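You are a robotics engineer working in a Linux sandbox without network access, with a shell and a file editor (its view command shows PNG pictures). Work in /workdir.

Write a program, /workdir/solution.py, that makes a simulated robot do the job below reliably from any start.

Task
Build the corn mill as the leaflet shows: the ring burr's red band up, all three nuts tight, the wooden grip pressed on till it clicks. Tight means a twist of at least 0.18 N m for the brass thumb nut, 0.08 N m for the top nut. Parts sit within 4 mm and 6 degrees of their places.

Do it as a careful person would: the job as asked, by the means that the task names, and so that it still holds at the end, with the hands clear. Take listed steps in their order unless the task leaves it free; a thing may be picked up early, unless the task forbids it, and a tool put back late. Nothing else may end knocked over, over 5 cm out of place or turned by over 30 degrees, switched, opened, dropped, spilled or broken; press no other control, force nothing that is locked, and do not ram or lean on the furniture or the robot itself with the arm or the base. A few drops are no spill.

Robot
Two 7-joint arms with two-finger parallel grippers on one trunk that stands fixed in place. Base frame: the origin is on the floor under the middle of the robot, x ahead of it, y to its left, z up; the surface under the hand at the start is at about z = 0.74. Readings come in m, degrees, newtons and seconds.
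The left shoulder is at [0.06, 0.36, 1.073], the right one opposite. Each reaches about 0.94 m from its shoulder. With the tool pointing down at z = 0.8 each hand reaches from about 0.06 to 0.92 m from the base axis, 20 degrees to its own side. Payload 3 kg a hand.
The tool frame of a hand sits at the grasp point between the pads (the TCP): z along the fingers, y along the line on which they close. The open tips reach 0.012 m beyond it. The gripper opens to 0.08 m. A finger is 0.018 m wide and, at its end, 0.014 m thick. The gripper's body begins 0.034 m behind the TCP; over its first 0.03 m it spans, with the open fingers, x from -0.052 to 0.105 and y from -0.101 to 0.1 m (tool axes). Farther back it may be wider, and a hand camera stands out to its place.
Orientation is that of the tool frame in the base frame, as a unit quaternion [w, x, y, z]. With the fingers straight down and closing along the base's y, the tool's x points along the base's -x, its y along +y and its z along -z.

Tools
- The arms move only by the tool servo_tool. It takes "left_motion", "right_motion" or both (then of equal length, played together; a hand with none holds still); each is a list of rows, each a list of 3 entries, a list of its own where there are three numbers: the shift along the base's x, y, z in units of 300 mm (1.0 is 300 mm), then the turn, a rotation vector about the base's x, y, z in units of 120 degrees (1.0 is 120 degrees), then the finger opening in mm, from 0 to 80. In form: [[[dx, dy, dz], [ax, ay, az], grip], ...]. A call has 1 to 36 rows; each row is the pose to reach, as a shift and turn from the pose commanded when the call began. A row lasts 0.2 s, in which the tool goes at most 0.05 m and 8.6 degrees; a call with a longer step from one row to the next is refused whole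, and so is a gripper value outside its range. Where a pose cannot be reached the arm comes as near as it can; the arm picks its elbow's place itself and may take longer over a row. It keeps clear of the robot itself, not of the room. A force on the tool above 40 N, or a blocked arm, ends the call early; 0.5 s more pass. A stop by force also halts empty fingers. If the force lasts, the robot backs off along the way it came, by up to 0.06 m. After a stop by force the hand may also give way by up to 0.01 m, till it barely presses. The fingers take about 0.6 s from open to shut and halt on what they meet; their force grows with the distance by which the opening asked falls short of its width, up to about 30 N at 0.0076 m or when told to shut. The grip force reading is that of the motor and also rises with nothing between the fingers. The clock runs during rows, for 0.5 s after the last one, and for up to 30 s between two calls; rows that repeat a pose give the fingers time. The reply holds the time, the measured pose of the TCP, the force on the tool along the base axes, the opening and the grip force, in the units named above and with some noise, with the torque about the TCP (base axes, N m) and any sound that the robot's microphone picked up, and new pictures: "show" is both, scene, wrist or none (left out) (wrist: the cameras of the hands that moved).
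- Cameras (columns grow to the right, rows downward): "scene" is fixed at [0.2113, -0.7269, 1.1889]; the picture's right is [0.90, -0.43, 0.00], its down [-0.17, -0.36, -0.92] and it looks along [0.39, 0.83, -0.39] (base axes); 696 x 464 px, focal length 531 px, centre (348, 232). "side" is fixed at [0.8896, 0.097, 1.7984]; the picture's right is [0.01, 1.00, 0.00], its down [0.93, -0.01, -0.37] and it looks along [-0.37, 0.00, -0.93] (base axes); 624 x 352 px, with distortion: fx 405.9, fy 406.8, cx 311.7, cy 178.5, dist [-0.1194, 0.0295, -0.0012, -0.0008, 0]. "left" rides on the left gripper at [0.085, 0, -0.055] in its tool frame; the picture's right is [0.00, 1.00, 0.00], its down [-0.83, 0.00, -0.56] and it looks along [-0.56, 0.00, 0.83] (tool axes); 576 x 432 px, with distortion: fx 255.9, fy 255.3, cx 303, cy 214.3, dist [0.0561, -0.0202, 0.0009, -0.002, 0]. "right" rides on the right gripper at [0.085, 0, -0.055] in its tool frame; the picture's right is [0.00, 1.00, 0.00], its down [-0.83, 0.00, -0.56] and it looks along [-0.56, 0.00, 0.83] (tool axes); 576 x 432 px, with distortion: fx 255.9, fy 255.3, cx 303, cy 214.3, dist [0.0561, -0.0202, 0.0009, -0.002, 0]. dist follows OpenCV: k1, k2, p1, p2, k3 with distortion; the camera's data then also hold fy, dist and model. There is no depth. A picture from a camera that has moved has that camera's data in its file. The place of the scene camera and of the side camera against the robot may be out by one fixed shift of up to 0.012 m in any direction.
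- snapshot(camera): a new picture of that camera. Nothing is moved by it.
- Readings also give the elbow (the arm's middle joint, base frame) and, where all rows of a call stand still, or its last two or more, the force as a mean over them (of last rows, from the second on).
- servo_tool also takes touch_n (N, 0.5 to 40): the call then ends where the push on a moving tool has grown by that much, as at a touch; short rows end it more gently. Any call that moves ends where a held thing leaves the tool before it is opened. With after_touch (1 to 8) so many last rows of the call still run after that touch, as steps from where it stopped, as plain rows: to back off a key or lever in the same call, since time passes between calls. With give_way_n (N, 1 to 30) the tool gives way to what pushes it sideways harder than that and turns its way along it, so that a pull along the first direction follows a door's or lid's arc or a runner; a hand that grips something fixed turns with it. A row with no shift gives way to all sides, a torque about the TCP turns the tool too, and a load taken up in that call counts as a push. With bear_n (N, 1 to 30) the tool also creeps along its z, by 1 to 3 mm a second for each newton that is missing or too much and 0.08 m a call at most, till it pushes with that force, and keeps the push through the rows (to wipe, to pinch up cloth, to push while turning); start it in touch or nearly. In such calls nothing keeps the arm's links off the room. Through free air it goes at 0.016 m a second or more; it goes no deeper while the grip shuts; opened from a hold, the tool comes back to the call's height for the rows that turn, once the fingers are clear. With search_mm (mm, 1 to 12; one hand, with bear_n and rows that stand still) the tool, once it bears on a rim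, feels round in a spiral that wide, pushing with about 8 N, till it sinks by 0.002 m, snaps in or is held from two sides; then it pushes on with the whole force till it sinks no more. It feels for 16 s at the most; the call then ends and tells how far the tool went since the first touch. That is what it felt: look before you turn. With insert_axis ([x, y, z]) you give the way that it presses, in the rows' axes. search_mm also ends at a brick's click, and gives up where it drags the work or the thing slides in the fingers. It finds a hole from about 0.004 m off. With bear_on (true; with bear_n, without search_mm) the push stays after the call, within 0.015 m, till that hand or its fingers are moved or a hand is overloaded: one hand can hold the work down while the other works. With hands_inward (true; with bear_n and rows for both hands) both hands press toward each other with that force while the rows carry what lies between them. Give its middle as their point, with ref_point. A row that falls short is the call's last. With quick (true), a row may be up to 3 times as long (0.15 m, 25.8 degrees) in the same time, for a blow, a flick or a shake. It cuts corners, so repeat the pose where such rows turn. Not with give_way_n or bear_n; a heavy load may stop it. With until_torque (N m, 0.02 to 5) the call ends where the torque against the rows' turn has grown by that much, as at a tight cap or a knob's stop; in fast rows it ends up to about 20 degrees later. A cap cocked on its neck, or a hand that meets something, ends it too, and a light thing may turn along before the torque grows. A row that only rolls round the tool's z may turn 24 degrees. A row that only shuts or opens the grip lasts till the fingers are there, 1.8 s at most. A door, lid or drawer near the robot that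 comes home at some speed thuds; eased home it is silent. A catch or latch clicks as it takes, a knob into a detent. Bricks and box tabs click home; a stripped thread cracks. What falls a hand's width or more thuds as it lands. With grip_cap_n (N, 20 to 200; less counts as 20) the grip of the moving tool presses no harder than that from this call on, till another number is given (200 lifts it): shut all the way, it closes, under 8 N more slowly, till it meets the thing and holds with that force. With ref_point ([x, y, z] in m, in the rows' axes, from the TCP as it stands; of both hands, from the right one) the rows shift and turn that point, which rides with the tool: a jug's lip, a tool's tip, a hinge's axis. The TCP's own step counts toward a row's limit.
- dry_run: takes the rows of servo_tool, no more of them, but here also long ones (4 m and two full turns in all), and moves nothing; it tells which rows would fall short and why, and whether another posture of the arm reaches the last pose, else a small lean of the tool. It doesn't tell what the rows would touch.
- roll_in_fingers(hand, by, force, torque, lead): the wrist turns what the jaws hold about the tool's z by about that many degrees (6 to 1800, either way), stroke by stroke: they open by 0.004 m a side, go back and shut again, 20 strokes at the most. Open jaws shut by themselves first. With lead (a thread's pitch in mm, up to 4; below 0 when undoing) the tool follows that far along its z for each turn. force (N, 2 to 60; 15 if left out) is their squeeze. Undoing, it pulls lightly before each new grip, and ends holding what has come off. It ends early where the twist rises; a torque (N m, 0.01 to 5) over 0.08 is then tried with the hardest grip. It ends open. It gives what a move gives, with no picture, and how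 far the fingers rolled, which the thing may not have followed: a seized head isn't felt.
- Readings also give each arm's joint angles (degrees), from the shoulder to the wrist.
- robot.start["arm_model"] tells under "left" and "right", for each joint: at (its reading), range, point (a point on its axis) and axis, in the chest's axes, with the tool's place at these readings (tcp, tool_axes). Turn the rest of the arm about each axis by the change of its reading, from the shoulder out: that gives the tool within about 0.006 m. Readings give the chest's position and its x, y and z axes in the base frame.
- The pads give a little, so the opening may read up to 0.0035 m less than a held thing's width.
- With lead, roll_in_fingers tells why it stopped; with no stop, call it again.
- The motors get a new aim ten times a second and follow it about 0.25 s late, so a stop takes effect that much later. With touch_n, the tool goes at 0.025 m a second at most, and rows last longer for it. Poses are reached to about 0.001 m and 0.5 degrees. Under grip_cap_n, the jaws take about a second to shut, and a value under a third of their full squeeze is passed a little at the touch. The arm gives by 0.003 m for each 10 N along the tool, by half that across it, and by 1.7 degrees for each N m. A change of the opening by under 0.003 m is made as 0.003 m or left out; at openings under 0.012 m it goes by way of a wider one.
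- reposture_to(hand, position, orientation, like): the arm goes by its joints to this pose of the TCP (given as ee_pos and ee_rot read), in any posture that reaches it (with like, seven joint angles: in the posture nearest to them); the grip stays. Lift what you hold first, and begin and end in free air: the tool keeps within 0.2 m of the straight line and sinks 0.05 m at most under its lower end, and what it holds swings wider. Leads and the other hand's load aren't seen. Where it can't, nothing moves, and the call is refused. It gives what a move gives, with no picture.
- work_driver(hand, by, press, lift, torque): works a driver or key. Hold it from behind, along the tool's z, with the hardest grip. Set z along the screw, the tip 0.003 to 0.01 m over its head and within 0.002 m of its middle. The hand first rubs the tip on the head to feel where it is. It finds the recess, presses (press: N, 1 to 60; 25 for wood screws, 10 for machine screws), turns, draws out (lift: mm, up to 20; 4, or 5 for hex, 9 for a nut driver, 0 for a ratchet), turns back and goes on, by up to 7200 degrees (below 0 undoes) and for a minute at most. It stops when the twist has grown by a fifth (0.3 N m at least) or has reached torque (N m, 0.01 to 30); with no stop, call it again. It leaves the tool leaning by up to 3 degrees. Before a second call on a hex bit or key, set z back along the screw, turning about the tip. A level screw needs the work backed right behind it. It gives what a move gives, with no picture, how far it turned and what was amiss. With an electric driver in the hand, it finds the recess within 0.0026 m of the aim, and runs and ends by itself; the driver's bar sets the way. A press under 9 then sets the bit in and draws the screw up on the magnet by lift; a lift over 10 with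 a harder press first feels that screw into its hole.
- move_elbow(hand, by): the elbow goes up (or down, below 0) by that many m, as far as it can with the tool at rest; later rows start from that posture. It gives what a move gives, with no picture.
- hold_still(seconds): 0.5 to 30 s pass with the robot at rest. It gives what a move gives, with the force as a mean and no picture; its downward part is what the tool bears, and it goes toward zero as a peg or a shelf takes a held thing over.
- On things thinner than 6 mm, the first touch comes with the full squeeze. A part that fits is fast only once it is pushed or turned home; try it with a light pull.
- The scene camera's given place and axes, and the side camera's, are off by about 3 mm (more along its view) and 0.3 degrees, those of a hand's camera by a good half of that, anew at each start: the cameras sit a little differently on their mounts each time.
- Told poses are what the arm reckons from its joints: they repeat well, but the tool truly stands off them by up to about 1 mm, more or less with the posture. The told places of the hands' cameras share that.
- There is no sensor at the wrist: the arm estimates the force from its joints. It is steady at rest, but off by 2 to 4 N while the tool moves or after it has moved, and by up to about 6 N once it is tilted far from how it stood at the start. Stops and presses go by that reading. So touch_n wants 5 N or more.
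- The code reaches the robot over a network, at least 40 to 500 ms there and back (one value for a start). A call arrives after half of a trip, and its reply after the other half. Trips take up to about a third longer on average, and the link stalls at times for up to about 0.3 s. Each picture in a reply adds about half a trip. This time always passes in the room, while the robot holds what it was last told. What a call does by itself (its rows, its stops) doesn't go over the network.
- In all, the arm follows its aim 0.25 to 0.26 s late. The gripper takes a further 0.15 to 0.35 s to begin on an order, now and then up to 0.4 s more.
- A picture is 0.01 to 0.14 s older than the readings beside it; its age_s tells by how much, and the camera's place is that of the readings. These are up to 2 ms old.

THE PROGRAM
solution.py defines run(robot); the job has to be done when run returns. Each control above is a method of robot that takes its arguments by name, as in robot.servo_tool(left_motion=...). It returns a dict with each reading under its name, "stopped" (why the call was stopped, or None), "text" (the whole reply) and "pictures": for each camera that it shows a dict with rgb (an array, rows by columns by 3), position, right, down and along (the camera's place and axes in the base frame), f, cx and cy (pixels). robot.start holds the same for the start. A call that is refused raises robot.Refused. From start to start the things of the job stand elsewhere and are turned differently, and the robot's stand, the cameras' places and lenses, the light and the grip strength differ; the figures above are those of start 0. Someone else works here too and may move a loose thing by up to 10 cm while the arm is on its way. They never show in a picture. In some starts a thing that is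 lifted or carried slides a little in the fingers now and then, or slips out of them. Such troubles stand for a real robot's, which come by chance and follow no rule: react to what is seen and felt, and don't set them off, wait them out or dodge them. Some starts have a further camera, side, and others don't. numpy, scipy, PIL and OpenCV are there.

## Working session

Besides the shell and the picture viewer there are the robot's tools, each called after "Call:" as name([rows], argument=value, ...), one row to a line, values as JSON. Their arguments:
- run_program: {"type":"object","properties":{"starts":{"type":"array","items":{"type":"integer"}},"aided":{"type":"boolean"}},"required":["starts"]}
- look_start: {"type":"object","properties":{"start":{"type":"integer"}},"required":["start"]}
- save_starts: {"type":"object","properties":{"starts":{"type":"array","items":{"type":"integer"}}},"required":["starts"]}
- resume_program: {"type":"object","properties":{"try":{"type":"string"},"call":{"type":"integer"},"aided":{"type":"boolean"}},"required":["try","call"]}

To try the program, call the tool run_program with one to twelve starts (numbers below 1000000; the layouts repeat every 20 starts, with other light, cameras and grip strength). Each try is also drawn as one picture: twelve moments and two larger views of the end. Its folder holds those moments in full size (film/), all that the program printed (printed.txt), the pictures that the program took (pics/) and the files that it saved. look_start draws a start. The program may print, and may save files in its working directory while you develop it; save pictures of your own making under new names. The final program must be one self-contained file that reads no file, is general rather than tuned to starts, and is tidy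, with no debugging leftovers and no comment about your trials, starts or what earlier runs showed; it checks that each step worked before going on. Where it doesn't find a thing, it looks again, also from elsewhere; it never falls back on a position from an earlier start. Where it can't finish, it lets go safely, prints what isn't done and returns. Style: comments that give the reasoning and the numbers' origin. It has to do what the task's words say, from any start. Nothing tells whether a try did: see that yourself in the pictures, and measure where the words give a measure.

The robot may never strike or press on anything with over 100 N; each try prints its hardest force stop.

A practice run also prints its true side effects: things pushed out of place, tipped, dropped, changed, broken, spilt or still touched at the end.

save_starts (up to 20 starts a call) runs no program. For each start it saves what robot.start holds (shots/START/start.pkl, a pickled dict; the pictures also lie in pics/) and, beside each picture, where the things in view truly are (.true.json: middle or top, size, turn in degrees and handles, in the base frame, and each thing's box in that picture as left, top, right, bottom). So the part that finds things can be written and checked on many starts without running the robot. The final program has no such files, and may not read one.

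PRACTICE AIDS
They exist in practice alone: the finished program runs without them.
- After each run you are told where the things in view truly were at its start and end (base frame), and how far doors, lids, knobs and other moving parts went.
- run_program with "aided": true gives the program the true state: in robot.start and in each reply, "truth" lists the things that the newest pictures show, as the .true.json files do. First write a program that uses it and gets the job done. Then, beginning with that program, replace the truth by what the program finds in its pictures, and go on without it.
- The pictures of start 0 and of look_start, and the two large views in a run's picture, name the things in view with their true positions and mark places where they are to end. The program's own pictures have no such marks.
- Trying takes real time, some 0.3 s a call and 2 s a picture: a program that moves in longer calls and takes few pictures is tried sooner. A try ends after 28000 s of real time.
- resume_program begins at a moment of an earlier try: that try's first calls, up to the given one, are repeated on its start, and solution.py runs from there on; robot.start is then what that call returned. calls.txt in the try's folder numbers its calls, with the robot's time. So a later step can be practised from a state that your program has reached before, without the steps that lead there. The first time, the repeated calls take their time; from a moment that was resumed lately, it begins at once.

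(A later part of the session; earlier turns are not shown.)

```bash
cd /workdir; ls; wc -l src/*.py dev/*.py; cat src/a_geometry.py src/b_shapes.py
```

```text
all_true.txt
dev
notes.txt
pics
proto
runs
shots
solution.py
src
start0
v
   107 src/a_geometry.py
   254 src/b_shapes.py
   184 src/c_arms.py
   259 src/d_planner.py
   230 src/e_fit.py
   255 src/f_eyes.py
   229 src/g_porter.py
   380 src/h_job.py
    51 dev/base.py
    27 dev/cam.py
    16 dev/collect.py
    59 dev/exp.py
    33 dev/kin.py
    40 dev/lib.py
    13 dev/logs.py
    40 dev/mock.py
    14 dev/mont.py
    13 dev/pad.py
    61 dev/refine.py
    19 dev/replay.py
     7 dev/short.py
    37 dev/surveys.py
    17 dev/t1.py
    10 dev/t10.py
    21 dev/t2.py
    13 dev/t3.py
    13 dev/t4.py
    11 dev/t5.py
     9 dev/t6.py
    11 dev/t7.py
     8 dev/t8.py
     9 dev/t9.py
  2450 total
"""Build the corn mill of the leaflet with a two-armed robot."""
import math
import re
from collections import Counter
from dataclasses import dataclass
from functools import cached_property, lru_cache, partial
from itertools import pairwise, product

import cv2
import numpy as np
from scipy import ndimage
from scipy.sparse.csgraph import dijkstra
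from scipy.spatial.transform import Rotation

MM = 0.001
TABLE = 0.74  # height of the work top
UP = np.array([0.0, 0.0, 1.0])


# ---------------------------------------------------------------- poses (4 x 4 matrices, metres)

def turn(axis, degrees):
    """A pure rotation about one of the axes "x", "y", "z"."""
    pose = np.eye(4)
    pose[:3, :3] = Rotation.from_euler(axis, degrees, degrees=True).as_matrix()
    return pose


def shift(x=0.0, y=0.0, z=0.0):
    """A pure translation, given in mm like all sizes of the parts."""
    pose = np.eye(4)
    pose[:3, 3] = np.array([x, y, z]) * MM
    return pose


def moved(pose, offset):
    """The pose, shifted along the base's axes."""
    result = pose.copy()
    result[:3, 3] += offset
    return result


def raised(pose, mm):
    return moved(pose, UP * mm * MM)


def spun(pose, degrees, centre):
    """The pose, turned about the vertical through a point."""
    return moved(turn("z", degrees) @ moved(pose, -centre), centre)


def on_table(x, y, yaw=0.0):
    return moved(turn("z", yaw), [x, y, TABLE])


def inverse(pose):
    result = np.eye(4)
    result[:3, :3] = pose[:3, :3].T
    result[:3, 3] = -pose[:3, :3].T @ pose[:3, 3]
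    return result


def apply(pose, points):
    return points @ pose[:3, :3].T + pose[:3, 3]


def yaw_of(pose):
    return math.degrees(math.atan2(pose[1, 0], pose[0, 0]))


def lean_of(pose):
    """Degrees between the pose's z and the vertical."""
    return math.degrees(math.acos(np.clip(pose[2, 2], -1, 1)))


def wrap(degrees, period=360.0):
    return (degrees + period / 2) % period - period / 2


def rotation_between(start, end):
    """Rotation vector (degrees, base axes) that turns one pose's axes into the other's."""
    return Rotation.from_matrix(end[:3, :3] @ start[:3, :3].T).as_rotvec(degrees=True)


def gap(a, b):
    return float(np.linalg.norm(a[:3, 3] - b[:3, 3]))


def unit(vectors):
    return vectors / np.maximum(np.linalg.norm(vectors, axis=-1, keepdims=True), 1e-12)


def across(direction):
    """Two unit vectors at right angles to a direction and to each other."""
    return np.linalg.svd(direction[None])[2][1:]


def hand_down(yaw=0.0, tilt=0.0):
    """Fingers down; at yaw 0 the camera is on the robot's side. A positive tilt lifts the camera over the fingers."""
    return turn("z", yaw) @ turn("y", tilt + 180)


def between(start, end, share):
    """The pose that lies that share of the straight way from one pose to another."""
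    pose = moved(start, share * (end[:3, 3] - start[:3, 3]))
    pose[:3, :3] = Rotation.from_rotvec(share * rotation_between(start, end), degrees=True).as_matrix() @ start[:3, :3]
    return pose
# ---------------------------------------------------------------- solids
# Each solid gives its signed distance (for clearances and for what hides what) and its edges as seen from an eye.

def line(start, end, step):
    """Points along a straight edge, with their tangents."""
    start, end = np.asarray(start, float), np.asarray(end, float)
    count = max(1, round(np.linalg.norm(end - start) / step))
    share = (np.arange(count)[:, None] + 0.5) / count
    return np.c_[start + share * (end - start), np.tile(unit(end - start), (count, 1))]


class Box:
    def __init__(self, x, y, z):
        self.low, self.high = np.array([x, y, z], float).T * MM
        self.centre, self.half = (self.low + self.high) / 2, (self.high - self.low) / 2

    def distance(self, points):
        over = np.abs(points - self.centre) - self.half
        return np.linalg.norm(np.maximum(over, 0), axis=-1) + np.minimum(over.max(-1), 0)

    def edges(self, eye, step):
        return np.vstack([line(*(self.centre + self.half * np.roll([end, a, b], axis) for end in (-1, 1)), step)
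                          for axis, a, b in product(range(3), (-1, 1), (-1, 1))])


class Lathe:
    """A turned solid. Its closed profile of (radius, height) points runs up the outside and down the inside."""

    def __init__(self, profile):
        self.profile = np.array(profile, float) * MM
        reach, heights = self.profile[:, 0].max(), self.profile[:, 1]
        self.low, self.high = np.array([[-reach, -reach, heights.min()], [reach, reach, heights.max()]])
        sides = np.stack([self.profile, np.roll(self.profile, -1, 0)], 1)
        self.sides = sides[sides[:, :, 0].max(1) > 0]

    def distance(self, points):
        r, z = np.hypot(points[..., 0], points[..., 1])[..., None], points[..., 2:]
        (r0, z0), (dr, dz) = self.sides[:, 0].T, (self.sides[:, 1] - self.sides[:, 0]).T
        share = np.clip(((r - r0) * dr + (z - z0) * dz) / (dr * dr + dz * dz), 0, 1)
        nearest = np.sqrt(((r - r0 - share * dr) ** 2 + (z - z0 - share * dz) ** 2).min(-1))
        crossed = ((z0 > z) != (z0 + dz > z)) & (r < r0 + (z - z0) * dr / np.where(dz == 0, 1, dz))
        return np.where(crossed.sum(-1) % 2, -nearest, nearest)

    def edges(self, eye, step):
        found = []
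        for r, z in self.profile[self.profile[:, 0] > 0]:
            a = np.linspace(0, 2 * np.pi, max(8, round(2 * np.pi * r / step)), endpoint=False)
            found.append(np.c_[r * np.cos(a), r * np.sin(a), z + 0 * a, -np.sin(a), np.cos(a), 0 * a])
        for (r0, z0), (r1, z1) in self.sides[self.sides[:, 1, 1] - self.sides[:, 0, 1] > 1.5 * MM]:
            # The two lines along which the line of sight grazes this band of the outside.
            cosine = (r0 + (r1 - r0) / (z1 - z0) * (eye[2] - z0)) / max(np.hypot(eye[0], eye[1]), 1e-6)
            for sign in (-1, 1) if abs(cosine) < 1 else ():
                a = math.atan2(eye[1], eye[0]) + sign * math.acos(cosine)
                c, s = math.cos(a), math.sin(a)
                found.append(line([r0 * c, r0 * s, z0], [r1 * c, r1 * s, z1], step))
        return np.vstack(found)


class Hexagon:
    """An upright six-sided prism with two flats across x."""

    def __init__(self, across_flats, bottom, top):
        self.half, self.bottom, self.top = across_flats / 2 * MM, bottom * MM, top * MM
        angles = np.radians([0, 60, 120])
        self.normals = np.array([np.cos(angles), np.sin(angles)])
        reach = self.half / math.cos(math.pi / 6)
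        self.low, self.high = np.array([[-self.half, -reach, self.bottom], [self.half, reach, self.top]])

    def distance(self, points):
        sideways = np.abs(points[..., :2] @ self.normals).max(-1) - self.half
        return np.maximum(sideways, np.maximum(self.bottom - points[..., 2], points[..., 2] - self.top))

    def edges(self, eye, step):
        angles = np.radians(np.arange(30, 391, 60))
        corners = np.c_[np.cos(angles), np.sin(angles)] * self.high[1]
        return np.vstack([line([*a, z], [*b, z], step) for a, b in pairwise(corners) for z in (self.bottom, self.top)]
                         + [line([*a, self.bottom], [*a, self.top], step) for a in corners[1:]])


class Placed:
    """A solid, put at a pose."""

    def __init__(self, solid, pose):
        self.solid, self.pose, self.back = solid, pose, inverse(pose)
        corners = apply(pose, corners_of(solid))
        self.low, self.high = corners.min(0), corners.max(0)

    def distance(self, points):
        return self.solid.distance(apply(self.back, points))

    def edges(self, eye, step):
        found = self.solid.edges(apply(self.back, eye), step)
        return np.c_[apply(self.pose, found[:, :3]), found[:, 3:] @ self.pose[:3, :3].T]


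class Lines:
    """Bare straight edges, which hide nothing."""

    def __init__(self, ends):
        self.ends = np.array(ends, float) * MM
        self.middle = self.ends.mean((0, 1))

    def edges(self, eye, step):
        return np.vstack([line(start, end, step) for start, end in self.ends])

    @staticmethod
    def hides(points, eye, margin):
        return np.zeros(len(points), bool)


def corners_of(solid):
    return np.array(list(product(*zip(solid.low, solid.high))))


def rod(radius, bottom, top, x=0):
    solid = Lathe([(0, bottom), (radius, bottom), (radius, top), (0, top)])
    return Placed(solid, shift(x)) if x else solid


class Shape:
    """Solids, less holes, plus solids that stand in the holes."""

    def __init__(self, solids, holes=(), inserts=()):
        self.solids, self.holes, self.inserts = list(solids), list(holes), list(inserts)
        self.low = np.min([s.low for s in self.solids], 0)
        self.high = np.max([s.high for s in self.solids], 0)
        self.middle = (self.low + self.high) / 2
        self.radius = float(np.linalg.norm(self.high - self.low) / 2)

    def distance(self, points):
        result = np.min([s.distance(points) for s in self.solids], 0)
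        for hole in self.holes:
            # The 0.3 mm keep a hole that ends flush with a face from leaving a skin there.
            result = np.maximum(result, 0.3 * MM - hole.distance(points))
        for insert in self.inserts:
            result = np.minimum(result, insert.distance(points))
        return result

    def seams(self, eye, step):
        found = np.vstack([s.edges(eye, step) for s in self.solids + self.holes + self.inserts])
        return found[np.abs(self.distance(found[:, :3])) < 0.4 * MM]

    def edges(self, eye, step):
        """The seams that show in a picture: where the surface bends by some 20 degrees, or the sight grazes it."""
        found = self.seams(eye, step)
        points, tangents = found[:, :3], found[:, 3:]
        side = unit(np.cross(tangents, eye - points))
        depth = np.cross(side, tangents)
        here, *around = self.distance(points + 0.5 * MM * np.array([0 * side, side, -side, depth, -depth]))
        rises = (np.array(around) - here) / (0.5 * MM)
        return found[(np.abs(rises.sum(0)) > 0.4) | (rises[2:].min(0) > -0.1)]

    @cached_property
    def outline(self):
        """Points on the seams. Two shapes that collide have such points of one inside the other."""
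        points = np.vstack([self.seams(eye, 6 * MM)[:, :3] for eye in np.eye(3)])
        return np.unique(points.round(4), axis=0)

    @cached_property
    def hulls(self):
        return [solid.edges(np.ones(3), 8 * MM)[:, :3] for solid in self.solids]

    @cached_property
    def inside(self):
        """Points within the shape: wherever they show in a picture, it has the shape's colour."""
        step = max(2.5 * MM, self.radius / 16)
        points = np.vstack([list(product(*map(np.arange, solid.low + 1.5 * MM, solid.high, [step] * 3)))
                            for solid in self.solids])
        return points[self.distance(points) < -1.2 * MM]

    def nearest(self, points, far):
        """The least distance of the points from the shape, up to `far`."""
        points = points[((points > self.low - far) & (points < self.high + far)).all(1)]
        return min(far, self.distance(points).min()) if len(points) else far

    def hides(self, points, eye, margin):
        """Which rays to the eye come within `margin` of the shape. Each is walked in steps as long as it is free."""
        way = unit(eye - points)
        with np.errstate(divide="ignore", invalid="ignore"):
            a, b = (self.low - margin - points) / way, (self.high + margin - points) / way
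        walked = np.maximum(np.nanmax(np.minimum(a, b), 1), 1.2 * MM)
        leaves = np.minimum(np.nanmin(np.maximum(a, b), 1), np.linalg.norm(eye - points, axis=1))
        hidden = np.zeros(len(points), bool)
        for count in range(24):
            going = np.flatnonzero((walked < leaves) & ~hidden)
            if not len(going):
                break
            free = self.distance(points[going] + way[going] * walked[going, None])
            hidden[going] = free < margin
            walked[going] += np.maximum(free - margin, (1 + 0.25 * count) * MM)
        return hidden


# ---------------------------------------------------------------- the kit
# Sizes in mm, measured in close pictures. Each part's origin is at the bottom of its main axis. The body's x runs
# along its two posts and its drawer opening faces -y.

BODY = Shape(
    [Box((-88, 88), (-115, 70), (0, 12)), Box((-76, 76), (-58, 58), (14, 85))],
    [Lathe([(0, 47), (22.25, 47), (22.25, 67), (27.75, 67), (27.75, 85), (0, 85)]), Box((-31, 31), (-58, 45), (14, 47))],
    [Lathe([(5.25, 50), (9, 50), (9, 64), (5.25, 64)])])
POST = Shape([Lathe([(0, 0), (9, 0), (9, 3), (6, 3), (6, 53), (2.85, 53), (2.85, 76), (0, 76)])])
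POST_X = 64  # the two posts stand on the body, this far from the spindle
DRAWER = Shape(
    [Box((-27.6, 27.6), (0, 98), (0, 30.3)), Box((-35.6, 35.6), (-11.5, 0), (0, 36)),
     Placed(Lathe([(0, 11.5), (4, 11.5), (4, 22), (9.7, 22), (9.7, 31.5), (0, 31.5)]), shift(z=18.5) @ turn("x", 90))],
    [Box((-23.8, 23.8), (4, 94), (4, 30.3))])
PEG_BLOCK = Shape([Box((-30, 30), (-30, 30), (0, 20.7))])
SPINDLE = Shape([Lathe([(0, 0), (4, 0), (4, 15), (8, 15), (8, 17.5), (4, 17.5), (4, 130), (2.85, 130), (2.85, 143),
                        (0, 143)])])
CONE = Shape([Lathe([(0, 0), (17.6, 0), (17.6, 2), (11, 15), (11, 29), (0, 29)])], [Hexagon(10, 0, 29)])
RING = Shape([Lathe([(21, 0), (27.2, 0), (27.2, 26), (26, 28), (21, 28), (17, 11.5)])])
HOPPER = Shape([Lathe([(28, 0), (31.7, 0), (31.7, 12), (26, 12), (49, 36), (49, 51), (45.8, 51), (45.8, 35.7),
                       (21.5, 9.5), (28, 9.5)])])
BRIDGE = Shape([Box((-78, 78), (-11, 11), (0, 12))],
               [rod(4.75, 0, 12), rod(3.9, 0, 12, -POST_X), rod(3.9, 0, 12, POST_X)])
THUMB_NUT = Shape([Lathe([(3.4, 0), (8.3, 0), (8.3, 4.5), (12.6, 4.5), (12, 14.8), (3.4, 14.8)])])
SPACER = Shape([Lathe([(4.5, 0), (9.5, 0), (9.5, 20), (5.5, 20), (4.5, 19)])])
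CRANK_ARM = 78  # from the crank's hexagon to its peg
PEG = Shape([rod(3, 10, 21.3)])
CRANK = Shape([rod(12, 0, 10), Box((0, CRANK_ARM), (-7.8, 7.8), (0, 10)), rod(11, 0, 10, CRANK_ARM),
               Placed(*PEG.solids, shift(CRANK_ARM))], [Hexagon(7.75, 0, 10)])
TOP_NUT = Shape([Lathe([(3, 0.8), (12.7, 0.8), (13, 13.5), (11, 17.7), (0, 20), (0, 14), (3, 14)])])
GRIP = Shape([Lathe([(3, 0), (10.5, 0), (12.2, 7), (13.7, 16), (14, 22), (13.1, 27.5), (11, 31), (0, 33), (0, 14),
                     (3, 14)])])
# The leaflet's board leans back by 25 degrees from its foot edge, on a stand.
LEAFLET = Shape([Placed(Box((-210, 210), (0, 3), (0, 293)), turn("x", -25)), Box((-195, 195), (100, 193), (0, 180))])
WALL = Shape([Box((0, 100), (-900, 900), (0, 900))])


@lru_cache(maxsize=None)
def finger_shape(opening):
    """Both fingers in the tool's axes, at an opening in whole mm. Behind its pad each finger slants outward."""
    return Shape(Box((-half, half), sorted([side * (opening / 2 + near), side * (opening / 2 + far)]), z)
                 for side in (-1, 1)
                 for half, near, far, z in ((9, 0, 14.5, (-6.5, 12)), (9, 9, 19.5, (-12, -6.5)),
                                            (9.5, 12, 23, (-18, -12)), (10.5, 13, 27, (-34, -18))))


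def pad_edges(opening):
    """The four edges of each black finger tip that the hand's own camera sees sharply."""
    edges = [((9.05, 2.5, 9.2), (9.05, 9, 9.2)), ((-8.25, 2.5, -5.9), (-8.25, 7.5, -5.9)),
             ((9.15, 9.35, 8), (9.15, 9.35, -4.5)), ((6.75, 7.95, -6.25), (-6.25, 7.95, -6.25))]
    return Lines([[(x, side * (opening / 2 + y), z) for x, y, z in edge] for edge in edges for side in (-1, 1)])


@lru_cache(maxsize=None)
def hand_shape(opening):
    return Shape([Box((-19.5, 19.5), (-103, 103), (-105, -34)), Box((-32, 32), (-45, 45), (-110, -66)),  # palm
                  Box((-52, -28), (-17, 17), (-80, -44)),  # the block on its back
                  Box((75, 110), (-13, 13), (-82, -48)),  # the camera and its stalk
                  Placed(rod(6, 0, 54), shift(30, 0, -95) @ turn("y", 68)),
                  Box((-30, 30), (-90, 90), (-150, -110)), rod(46, -250, -110),  # wrist
                  *finger_shape(opening).solids])
```

```bash
cd /workdir; cat src/c_arms.py src/d_planner.py
```

```text
# ---------------------------------------------------------------- the arms

class Trouble(Exception):
    """A step didn't work; the message says how."""


class Slip(Trouble):
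    """The held part has left the fingers."""


class Kinematics:
    """One arm's geometry, from the axes that the robot tells. Joint angles are in radians; all works on batches."""

    def __init__(self, model, chest):
        self.at = np.radians(model["at"])
        self.low, self.high = np.radians(model["range"]).T
        self.points = np.array(model["point"]) + chest
        self.axes = unit(np.array(model["axis"], float))
        self.cross = np.array([np.cross(np.eye(3), axis) for axis in self.axes])
        self.tool = moved(np.eye(4), np.array(model["tcp"]) + chest)
        self.tool[:3, :3] = Rotation.from_matrix(np.array(model["tool_axes"]).T).as_matrix()

    def chain(self, joints):
        """The tool's pose, and each joint's point and axis."""
        angle = (np.atleast_2d(joints) - self.at)[..., None, None]
        steps = np.tile(np.eye(4), angle.shape[:2] + (1, 1))
        steps[..., :3, :3] += np.sin(angle) * self.cross + (1 - np.cos(angle)) * (self.cross @ self.cross)
        steps[..., :3, 3] = self.points - (steps[..., :3, :3] @ self.points[..., None])[..., 0]
        for joint in range(1, 7):
            steps[:, joint] = steps[:, joint - 1] @ steps[:, joint]
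        points = (steps[..., :3, :3] @ self.points[..., None])[..., 0] + steps[..., :3, 3]
        return steps[:, 6] @ self.tool, points, (steps[..., :3, :3] @ self.axes[..., None])[..., 0]

    def jacobian(self, joints):
        """The tool's pose and how it follows the joints; a radian of turn weighs like 0.3 m."""
        tool, points, axes = self.chain(joints)
        return tool, np.concatenate([np.cross(axes, tool[:, None, :3, 3] - points), 0.3 * axes], 2).transpose(0, 2, 1)

    def solve(self, poses, seeds, rounds=25, relax=0.0):
        """Damped least squares. With relax, the spare freedom takes the joints off their limits."""
        joints = np.array(seeds, float)
        middle, half = (self.high + self.low) / 2, (self.high - self.low) / 2
        for count in range(rounds):
            tool, jacobian = self.jacobian(joints)
            twist = Rotation.from_matrix(poses[:, :3, :3] @ tool[:, :3, :3].transpose(0, 2, 1)).as_rotvec()
            error = np.c_[poses[:, :3, 3] - tool[:, :3, 3], 0.3 * twist]
            wish = -((joints - middle) / half) ** 7 * relax * (count < rounds - 6)
            rest = error[..., None] - jacobian @ wish[..., None]
            back = jacobian.transpose(0, 2, 1)
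            change = wish + (back @ np.linalg.solve(jacobian @ back + 1e-4 * np.eye(6), rest))[..., 0]
            change /= np.maximum(1, np.abs(change).max(1) / 0.35)[:, None]
            joints = np.clip(joints + change, self.low, self.high)
        return joints, np.linalg.norm(error, axis=1) < 1 * MM

    def strain(self, joints):
        """How awkward postures are: near a joint's limit, a singularity or the arm's own links. About 0 is easy."""
        joints = np.atleast_2d(joints)
        room = np.degrees(np.minimum(joints - self.low, self.high - joints))
        tool, jacobian = self.jacobian(joints)
        weakest = np.linalg.svd(jacobian, compute_uv=False)[:, -1]
        return ((np.maximum(0, 1 - room / 22) ** 2).sum(1) * 6 + np.maximum(0, 1 - weakest / 0.09) ** 2 * 8
                + 0.35 * joints[:, 2] ** 2 + 0.2 * joints[:, 4] ** 2)

    def postures(self, poses):
        """The easiest posture for each pose and its strain (infinite where there is none)."""
        poses = np.array(poses)
        away = poses[:, :3, 3] - self.points[0]
        bearing = np.arctan2(away[:, 1], away[:, 0]) * np.sign(self.axes[0, 2])
        # The search starts with the elbow up or swung to either side, and the last joint wound either way.
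        seeds = np.radians([[swing, 15, -swing, 130, 0, 45, roll] for swing in (0, -55, 55) for roll in (-140, 40)])
        seeds = (seeds[:, None] + bearing[:, None] * np.eye(7)[0]).reshape(-1, 7)
        joints, reached = self.solve(np.tile(poses, (6, 1, 1)), np.clip(seeds, self.low, self.high), 45, 0.5)
        strain = np.where(reached, self.strain(joints), np.inf).reshape(6, -1)
        best, index = strain.argmin(0), np.arange(len(poses))
        return joints.reshape(6, -1, 7)[best, index], strain[best, index]

    def links(self, joints):
        """Centres of the balls that wrap the arm from its shoulder to its wrist."""
        points = self.chain(joints)[1]
        share = np.linspace(0, 1, 6)[:, None]
        return np.concatenate([points[:, None, a] + share * (points[:, None, b] - points[:, None, a])
                               for a, b in ((1, 2), (3, 4))], 1)


class Arm:
    """One arm with its hand. All moves are worked out from the measured pose."""

    def __init__(self, robot, side, readings):
        self.robot, self.side, self.readings = robot, side, readings
        self.kinematics = Kinematics(robot.start["arm_model"][side], np.array(robot.start["chest position"]))
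        self.grip = 80.0  # the opening asked for, mm
        self.held = None  # the part in the fingers

    def reading(self, name):
        return np.array(self.readings[f"{self.side}_{name}"], float)

    @property
    def pose(self):
        pose = moved(np.eye(4), self.reading("ee_pos"))
        pose[:3, :3] = Rotation.from_quat(np.roll(self.reading("ee_rot"), -1)).as_matrix()
        return pose

    @property
    def joints(self):
        return np.radians(self.reading("joint angles"))

    @property
    def opening(self):
        return float(self.reading("gripper_width")) / MM

    @property
    def push(self):
        """The upward force on the tool, in N. Its zero drifts by a few N from posture to posture."""
        return self.reading("contact_force")[2]

    def call(self, control, **arguments):
        reply = getattr(self.robot, control)(**arguments)
        self.readings.update(reply)
        if self.held and (self.opening < 1.5 or "left the tool" in (reply["stopped"] or "")):
            part, self.held = self.held, None
            part.lose()
            raise Slip(f"the {part.name} slipped out of the fingers")
        return reply

    def servo(self, rows, **options):
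        """Rows of (shift in m, rotation vector in degrees). Tells whether a stop that the options ask for came."""
        motion = [[list(offset / 0.3), list(twist / 120), float(self.grip)] for offset, twist in rows]
        try:
            stopped = self.call("servo_tool", **{f"{self.side}_motion": motion}, **options)["stopped"]
        except self.robot.Refused as refusal:
            raise Trouble(f"the {self.side} arm can't move so") from refusal
        if stopped and not options:
            raise Trouble(f"the {self.side} arm was stopped: {stopped}")
        return bool(stopped)

    def move(self, target, step=20.0, **options):
        """Goes straight to a pose, by `step` mm a row (0.2 s)."""
        offset, twist = target[:3, 3] - self.pose[:3, 3], rotation_between(self.pose, target)
        count = max(1, math.ceil(max(np.linalg.norm(offset) / MM / step, np.linalg.norm(twist) / min(8, step))))
        for done in range(0, count, 36):
            shares = np.arange(1, min(36, count - done) + 1) / count
            if self.servo([(offset * share, twist * share) for share in shares], **options):
                return True
        return False

    def put(self, pose, step=20.0, **options):
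        """Moves so that the held part gets to a pose."""
        return self.move(pose @ inverse(self.held.offset), step, **options)

    def roll(self, degrees, step=24.0, sink=0.0, **options):
        """Turns the downward tool clockwise as seen from above, going down by `sink` mm meanwhile."""
        count = math.ceil(abs(degrees) / step)
        shares, axis = np.arange(1, count + 1) / count, self.pose[:3, 2]
        return self.servo([(axis * sink * MM * share, axis * degrees * share) for share in shares], **options)

    def stay(self, rows=1, **options):
        return self.servo([(np.zeros(3), np.zeros(3))] * rows, **options)

        self.grip = min(80.0, opening)
        self.stay(2)

    def let_go(self, opening, base=None):
        """Opens the fingers; the part stays on the table, or on another thing."""
        self.held.ride_on(base)
        self.held = None
        self.set_grip(opening)

    def unload(self, free):
        """Rises till the push is back at what it read in free air. The arm gives by 0.3 mm for each N."""
        for _ in range(8):
            if self.push < free + 3.5:
                break
            self.servo([(UP * min(0.3 * (self.push - free), 5) * MM, np.zeros(3))])

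    def reposture(self, joints):
        pose = self.kinematics.chain(joints)[0][0]
        orientation = np.roll(Rotation.from_matrix(pose[:3, :3]).as_quat(), 1)
        stopped = self.call("reposture_to", hand=self.side, position=list(pose[:3, 3]), orientation=list(orientation),
                            like=list(np.degrees(joints)))["stopped"]
        if stopped:
            raise Trouble(f"the {self.side} arm was stopped on its way: {stopped}")


# ---------------------------------------------------------------- what stands where, and ways among it

@dataclass(eq=False)
class Thing:
    name: str
    shape: Shape
    tint: tuple = None  # see Picture.tints
    symmetry: int = 0  # after how many degrees about its axis it is as before; 0 if it is round
    holds: tuple = ()  # how the hand can take it
    base: object = None  # the thing or the arm that it rides on; None on the table
    offset: np.ndarray = None  # its pose in the axes of that
    lost: bool = True  # it has to be looked for

    @property
    def pose(self):
        if self.base is None:
            return self.offset
        return None if self.base.pose is None else self.base.pose @ self.offset

    @pose.setter
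    def pose(self, pose):
        self.offset = pose if self.base is None else inverse(self.base.pose) @ pose

    @property
    def root(self):
        """The lowest thing of the stack that it is in."""
        return self.base.root if isinstance(self.base, Thing) else self

    @property
    def turns(self):
        """The turns about its axis that make no difference to it."""
        return [turn("z", yaw) for yaw in range(0, 360, self.symmetry or 15)]

    def ride_on(self, base):
        pose, self.base = self.pose, base
        self.pose = pose

    def lose(self):
        """It has to be sought on the table, under where it was."""
        self.offset, self.base, self.lost = on_table(*self.pose[:2, 3], yaw_of(self.pose)), None, True


@dataclass
class Option:
    """A way that an arm can go."""
    cost: float
    arm: Arm
    number: int  # which of the ways that were offered
    way: list  # the tool's poses
    joints: np.ndarray  # the posture at its start
    sweep: list  # (shape, pose) of the hand and its load along it
    blockers: list  # what has to be moved first


FAR = 40 * MM  # clearances beyond this are all the same
LINK_RADIUS = 75 * MM


def apart(shape, pose, other, other_pose):
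    """Distance between two shapes, up to FAR."""
    relative = inverse(other_pose) @ pose
    middle = apply(relative, shape.middle)
    if np.linalg.norm(middle - np.clip(middle, other.low, other.high)) > shape.radius + FAR:
        return FAR
    return min(other.nearest(apply(relative, shape.outline), FAR),
               shape.nearest(apply(inverse(relative), other.outline), FAR))


class Planner:
    """Clearances in the room, and travel by ways that keep them."""

    def __init__(self, arms, things, mill):
        self.arms, self.things, self.mill = arms, things, mill

    def standing(self, ignore=()):
        carried = [arm.held for arm in self.arms]
        return [t for t in self.things if t.pose is not None and t not in ignore and t not in carried]

    def room(self, shape, pose, ignore=()):
        """Distance of a shape from the nearest thing."""
        return min([FAR] + [apart(shape, pose, t.shape, t.pose) for t in self.standing(ignore)])

    @staticmethod
    def height(shape, pose):
        return (shape.outline @ pose[2, :3]).min() + pose[2, 3] - TABLE

    def link_room(self, arm, joints):
        """Distance of the arm's links from the table and the things, and of its hand from its own column."""
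        balls = arm.kinematics.links(joints)[0]
        nearest = [t.shape.nearest(apply(inverse(t.pose), balls), LINK_RADIUS + FAR) for t in self.standing()]
        column = np.linspace(balls[0] - [0, 0, 0.33], balls[0], 6)
        own = hand_shape(80).nearest(apply(inverse(arm.kinematics.chain(joints)[0][0]), column), LINK_RADIUS + FAR)
        return min(nearest + [own, balls[:, 2].min() - TABLE]) - LINK_RADIUS

    def other_arm_room(self, arm, joints):
        """Distance from the other arm; each hand counts as two balls of 0.13 m."""
        def balls(which, angles):
            hand = apply(which.kinematics.chain(angles)[0][0], np.array([[0.01, 0, -0.06], [0, 0, -0.16]]))
            return np.vstack([which.kinematics.links(angles)[0], hand]), np.r_[np.full(12, LINK_RADIUS), 0.13, 0.13]
        other = next(a for a in self.arms if a is not arm)
        (mine, my_radii), (its, its_radii) = balls(arm, joints), balls(other, other.joints)
        return (np.linalg.norm(mine[:, None] - its, axis=2) - my_radii[:, None] - its_radii).min()

    def travel_room(self, arm, joints):
        """The least clearance of the whole arm with its load."""
        tool = arm.kinematics.chain(joints)[0][0]
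        shapes = [(hand_shape(round(arm.opening)), tool)]
        shapes += [(arm.held.shape, tool @ arm.held.offset)] if arm.held else []
        return min([self.link_room(arm, joints), self.other_arm_room(arm, joints)]
                   + [min(self.room(*placed), self.height(*placed)) for placed in shapes])

    def passable(self, arm, start, end, end_rooms):
        """Can the joints turn evenly from one posture to another?

        25 mm of room are asked, except near ends that have less themselves.
        """
        count = 3 + int(np.abs(end - start).max() / math.radians(4))
        path = np.linspace(start, end, count)
        places = arm.kinematics.chain(path)[0][:, :3, 3]
        for index in sorted(range(1, count - 1), key=lambda i: -(i & -i)):  # coarse steps first
            asked = min(0.7 * room + 0.08 * np.linalg.norm(places[index] - at)
                        for room, at in zip(end_rooms, places[[0, -1]]))
            if self.travel_room(arm, path[index]) < min(asked, 25 * MM):
                return False
        return True

    def hops(self, arm, start, end):
        """The robot turns its joints evenly only if the tool stays near the straight line, so long ways are halved."""
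        places = arm.kinematics.chain(np.linspace(start, end, 9))[0][:, :3, 3]
        bulge = np.linalg.norm(places - np.linspace(places[0], places[-1], 9), axis=1).max()
        sink = min(places[0, 2], places[-1, 2]) - places[:, 2].min()
        if bulge < 0.12 and sink < 0.03 and np.abs(end - start).max() < math.radians(200):
            return [end]
        return self.hops(arm, start, (start + end) / 2) + self.hops(arm, (start + end) / 2, end)

    @staticmethod
    def ladder(arm, joints):
        """Postures with the tool higher and higher over its place, or as near to that as the arm gets."""
        kinematics = arm.kinematics
        pose, rungs = kinematics.chain(joints)[0][0], [joints]
        for rise in np.arange(0.05, max(0.06, TABLE + 0.45 - pose[2, 3]), 0.06):
            joints = kinematics.solve(moved(pose, UP * rise)[None], joints[None], 10)[0][0]
            rungs.append(np.clip(joints, kinematics.low + 0.08, kinematics.high - 0.08))
        return rungs

    def route(self, arm, goal):
        """The shortest free way to a posture, by the ladders over both ends and their middle.

        Only the links on what is so far the shortest way get checked.
        """
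        start = arm.joints
        ladders = [self.ladder(arm, joints) for joints in (start, goal, (start + goal) / 2)]
        nodes = np.array([start, goal] + [rung for ladder in ladders for rung in ladder[1:]])
        rooms = np.array([self.travel_room(arm, joints) for joints in nodes])
        usable = (rooms > np.clip(0.7 * rooms[:2].min(), 0, 25 * MM)) | (np.arange(len(nodes)) < 2)
        nodes, rooms = nodes[usable], rooms[usable]
        lengths = np.abs(nodes[:, None] - nodes).max(2) + 0.7  # each hop also takes time to start and stop
        checked = set()
        while True:
            total, previous = dijkstra(lengths, indices=1, return_predecessors=True)
            if np.isinf(total[0]):
                return None
            path = [0]
            while path[-1] != 1:
                path.append(previous[path[-1]])
            for a, b in zip(path, path[1:]):
                if (a, b) not in checked and not self.passable(arm, nodes[a], nodes[b], rooms[[a, b]]):
                    lengths[a, b] = lengths[b, a] = np.inf
                    break
                checked.add((a, b))
            else:
                return [hop for a, b in zip(path, path[1:]) for hop in self.hops(arm, nodes[a], nodes[b])]

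    def hop(self, arm, joints, splits=2):
        """The robot refuses a few hops that look fine from here; those are tried in halves."""
        try:
            arm.reposture(joints)
        except arm.robot.Refused as refusal:
            if not splits:
                raise Trouble(f"the {arm.side} arm can't go there") from refusal
            self.hop(arm, (arm.joints + joints) / 2, splits - 1)
            self.hop(arm, joints, splits - 1)

    def travel(self, arm, goal):
        route = self.route(arm, goal)
        if route is None:
            raise Trouble(f"no free way for the {arm.side} arm")
        for joints in route:
            self.hop(arm, joints)

    def park(self, arm):
        """Takes an arm out to its own side, where the other one never needs to go."""
        sign = 1 if arm.side == "left" else -1
        pose = moved(hand_down(45 * sign), [0.30, 0.70 * sign, 1.15])
        if gap(arm.pose, pose) > 0.02:
            self.travel(arm, arm.kinematics.postures([pose])[0][0])

    def start(self, option):
        """Takes an arm to the start of its way, and the other one out of it."""
        for other in self.arms:
            if other is not option.arm:
                self.park(other)
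        self.travel(option.arm, option.joints)

    def postures_along(self, arm, ways):
        """For each way of tool poses: the posture at its first pose, and the highest strain along it."""
        kinematics = arm.kinematics
        results = []
        # Near the shoulder a posture may serve one end of a way only, so it is sought from both ends.
        for poses in (ways, ways[:, ::-1]):
            joints, strain = kinematics.postures(poses[:, 0])
            ends = [joints]
            for step in range(1, poses.shape[1]):
                joints, reached = kinematics.solve(poses[:, step], ends[-1], 12)
                smooth = reached & (np.abs(joints - ends[-1]).max(1) < math.radians(40))
                strain = np.where(smooth, np.maximum(strain, kinematics.strain(joints)), np.inf)
                ends.append(joints)
            results.append((ends[0 if poses is ways else -1], strain))
        (forward, forward_strain), (backward, backward_strain) = results
        return (np.where((backward_strain < forward_strain)[:, None], backward, forward),
                np.minimum(forward_strain, backward_strain))

    def rate(self, way, opening, load=None, ignore=(), movable=()):
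        """A way's cost, sweep and blockers. Room costs nothing from 12 mm on; under 1.5 mm the way is blocked."""
        hand = hand_shape(round(opening))
        if self.height(hand, way[-1]) < 1 * MM:
            return np.inf, [], []
        poses = [between(start, end, share) for start, end in pairwise(way[::-1])
                 for share in np.linspace(0, 1, 2 + int(gap(start, end) / (25 * MM)))]
        hands = [(hand, pose) for pose in poses]
        sweep = hands + ([(load[0], pose @ load[1]) for pose in poses] if load else [])
        least, blockers = FAR, []
        for thing in sorted(self.standing(ignore), key=lambda thing: thing in movable):
            room, pose = FAR, thing.pose
            for placed in hands if thing.root is self.mill else sweep:  # the load is meant to touch the mill
                room = min(room, apart(*placed, thing.shape, pose))
                if room < 1.5 * MM:
                    break
            if thing in movable and room < 4 * MM:  # it may have been seen from afar only
                blockers.append(thing)
            elif room < 1.5 * MM:
                return np.inf, [], []
            else:
                least = min(least, room)
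        return 8 * max(0.0, 1 - least / (12 * MM)) ** 2 + 15 * len(blockers), sweep, blockers

    def options(self, arms, ways, opening, load=None, ignore=(), movable=()):
        """The ways (lists of tool poses) that an arm can go, the cheapest first. A load is (shape, pose in hand)."""
        rated = [self.rate(way, opening, load, ignore, movable) for way in ways]
        free, found = [number for number, (cost, *_) in enumerate(rated) if cost < np.inf], []
        for arm in arms if free else ():
            for number, joints, strain in zip(free, *self.postures_along(arm, np.array(ways)[free])):
                cost, sweep, blockers = rated[number]
                if strain < np.inf and self.link_room(arm, joints) > 0:
                    cost += strain + 0.1 * np.abs(joints - arm.joints).max()
                    found.append(Option(cost, arm, number, ways[number], joints, sweep, blockers))
        return sorted(found, key=lambda option: option.cost)
```

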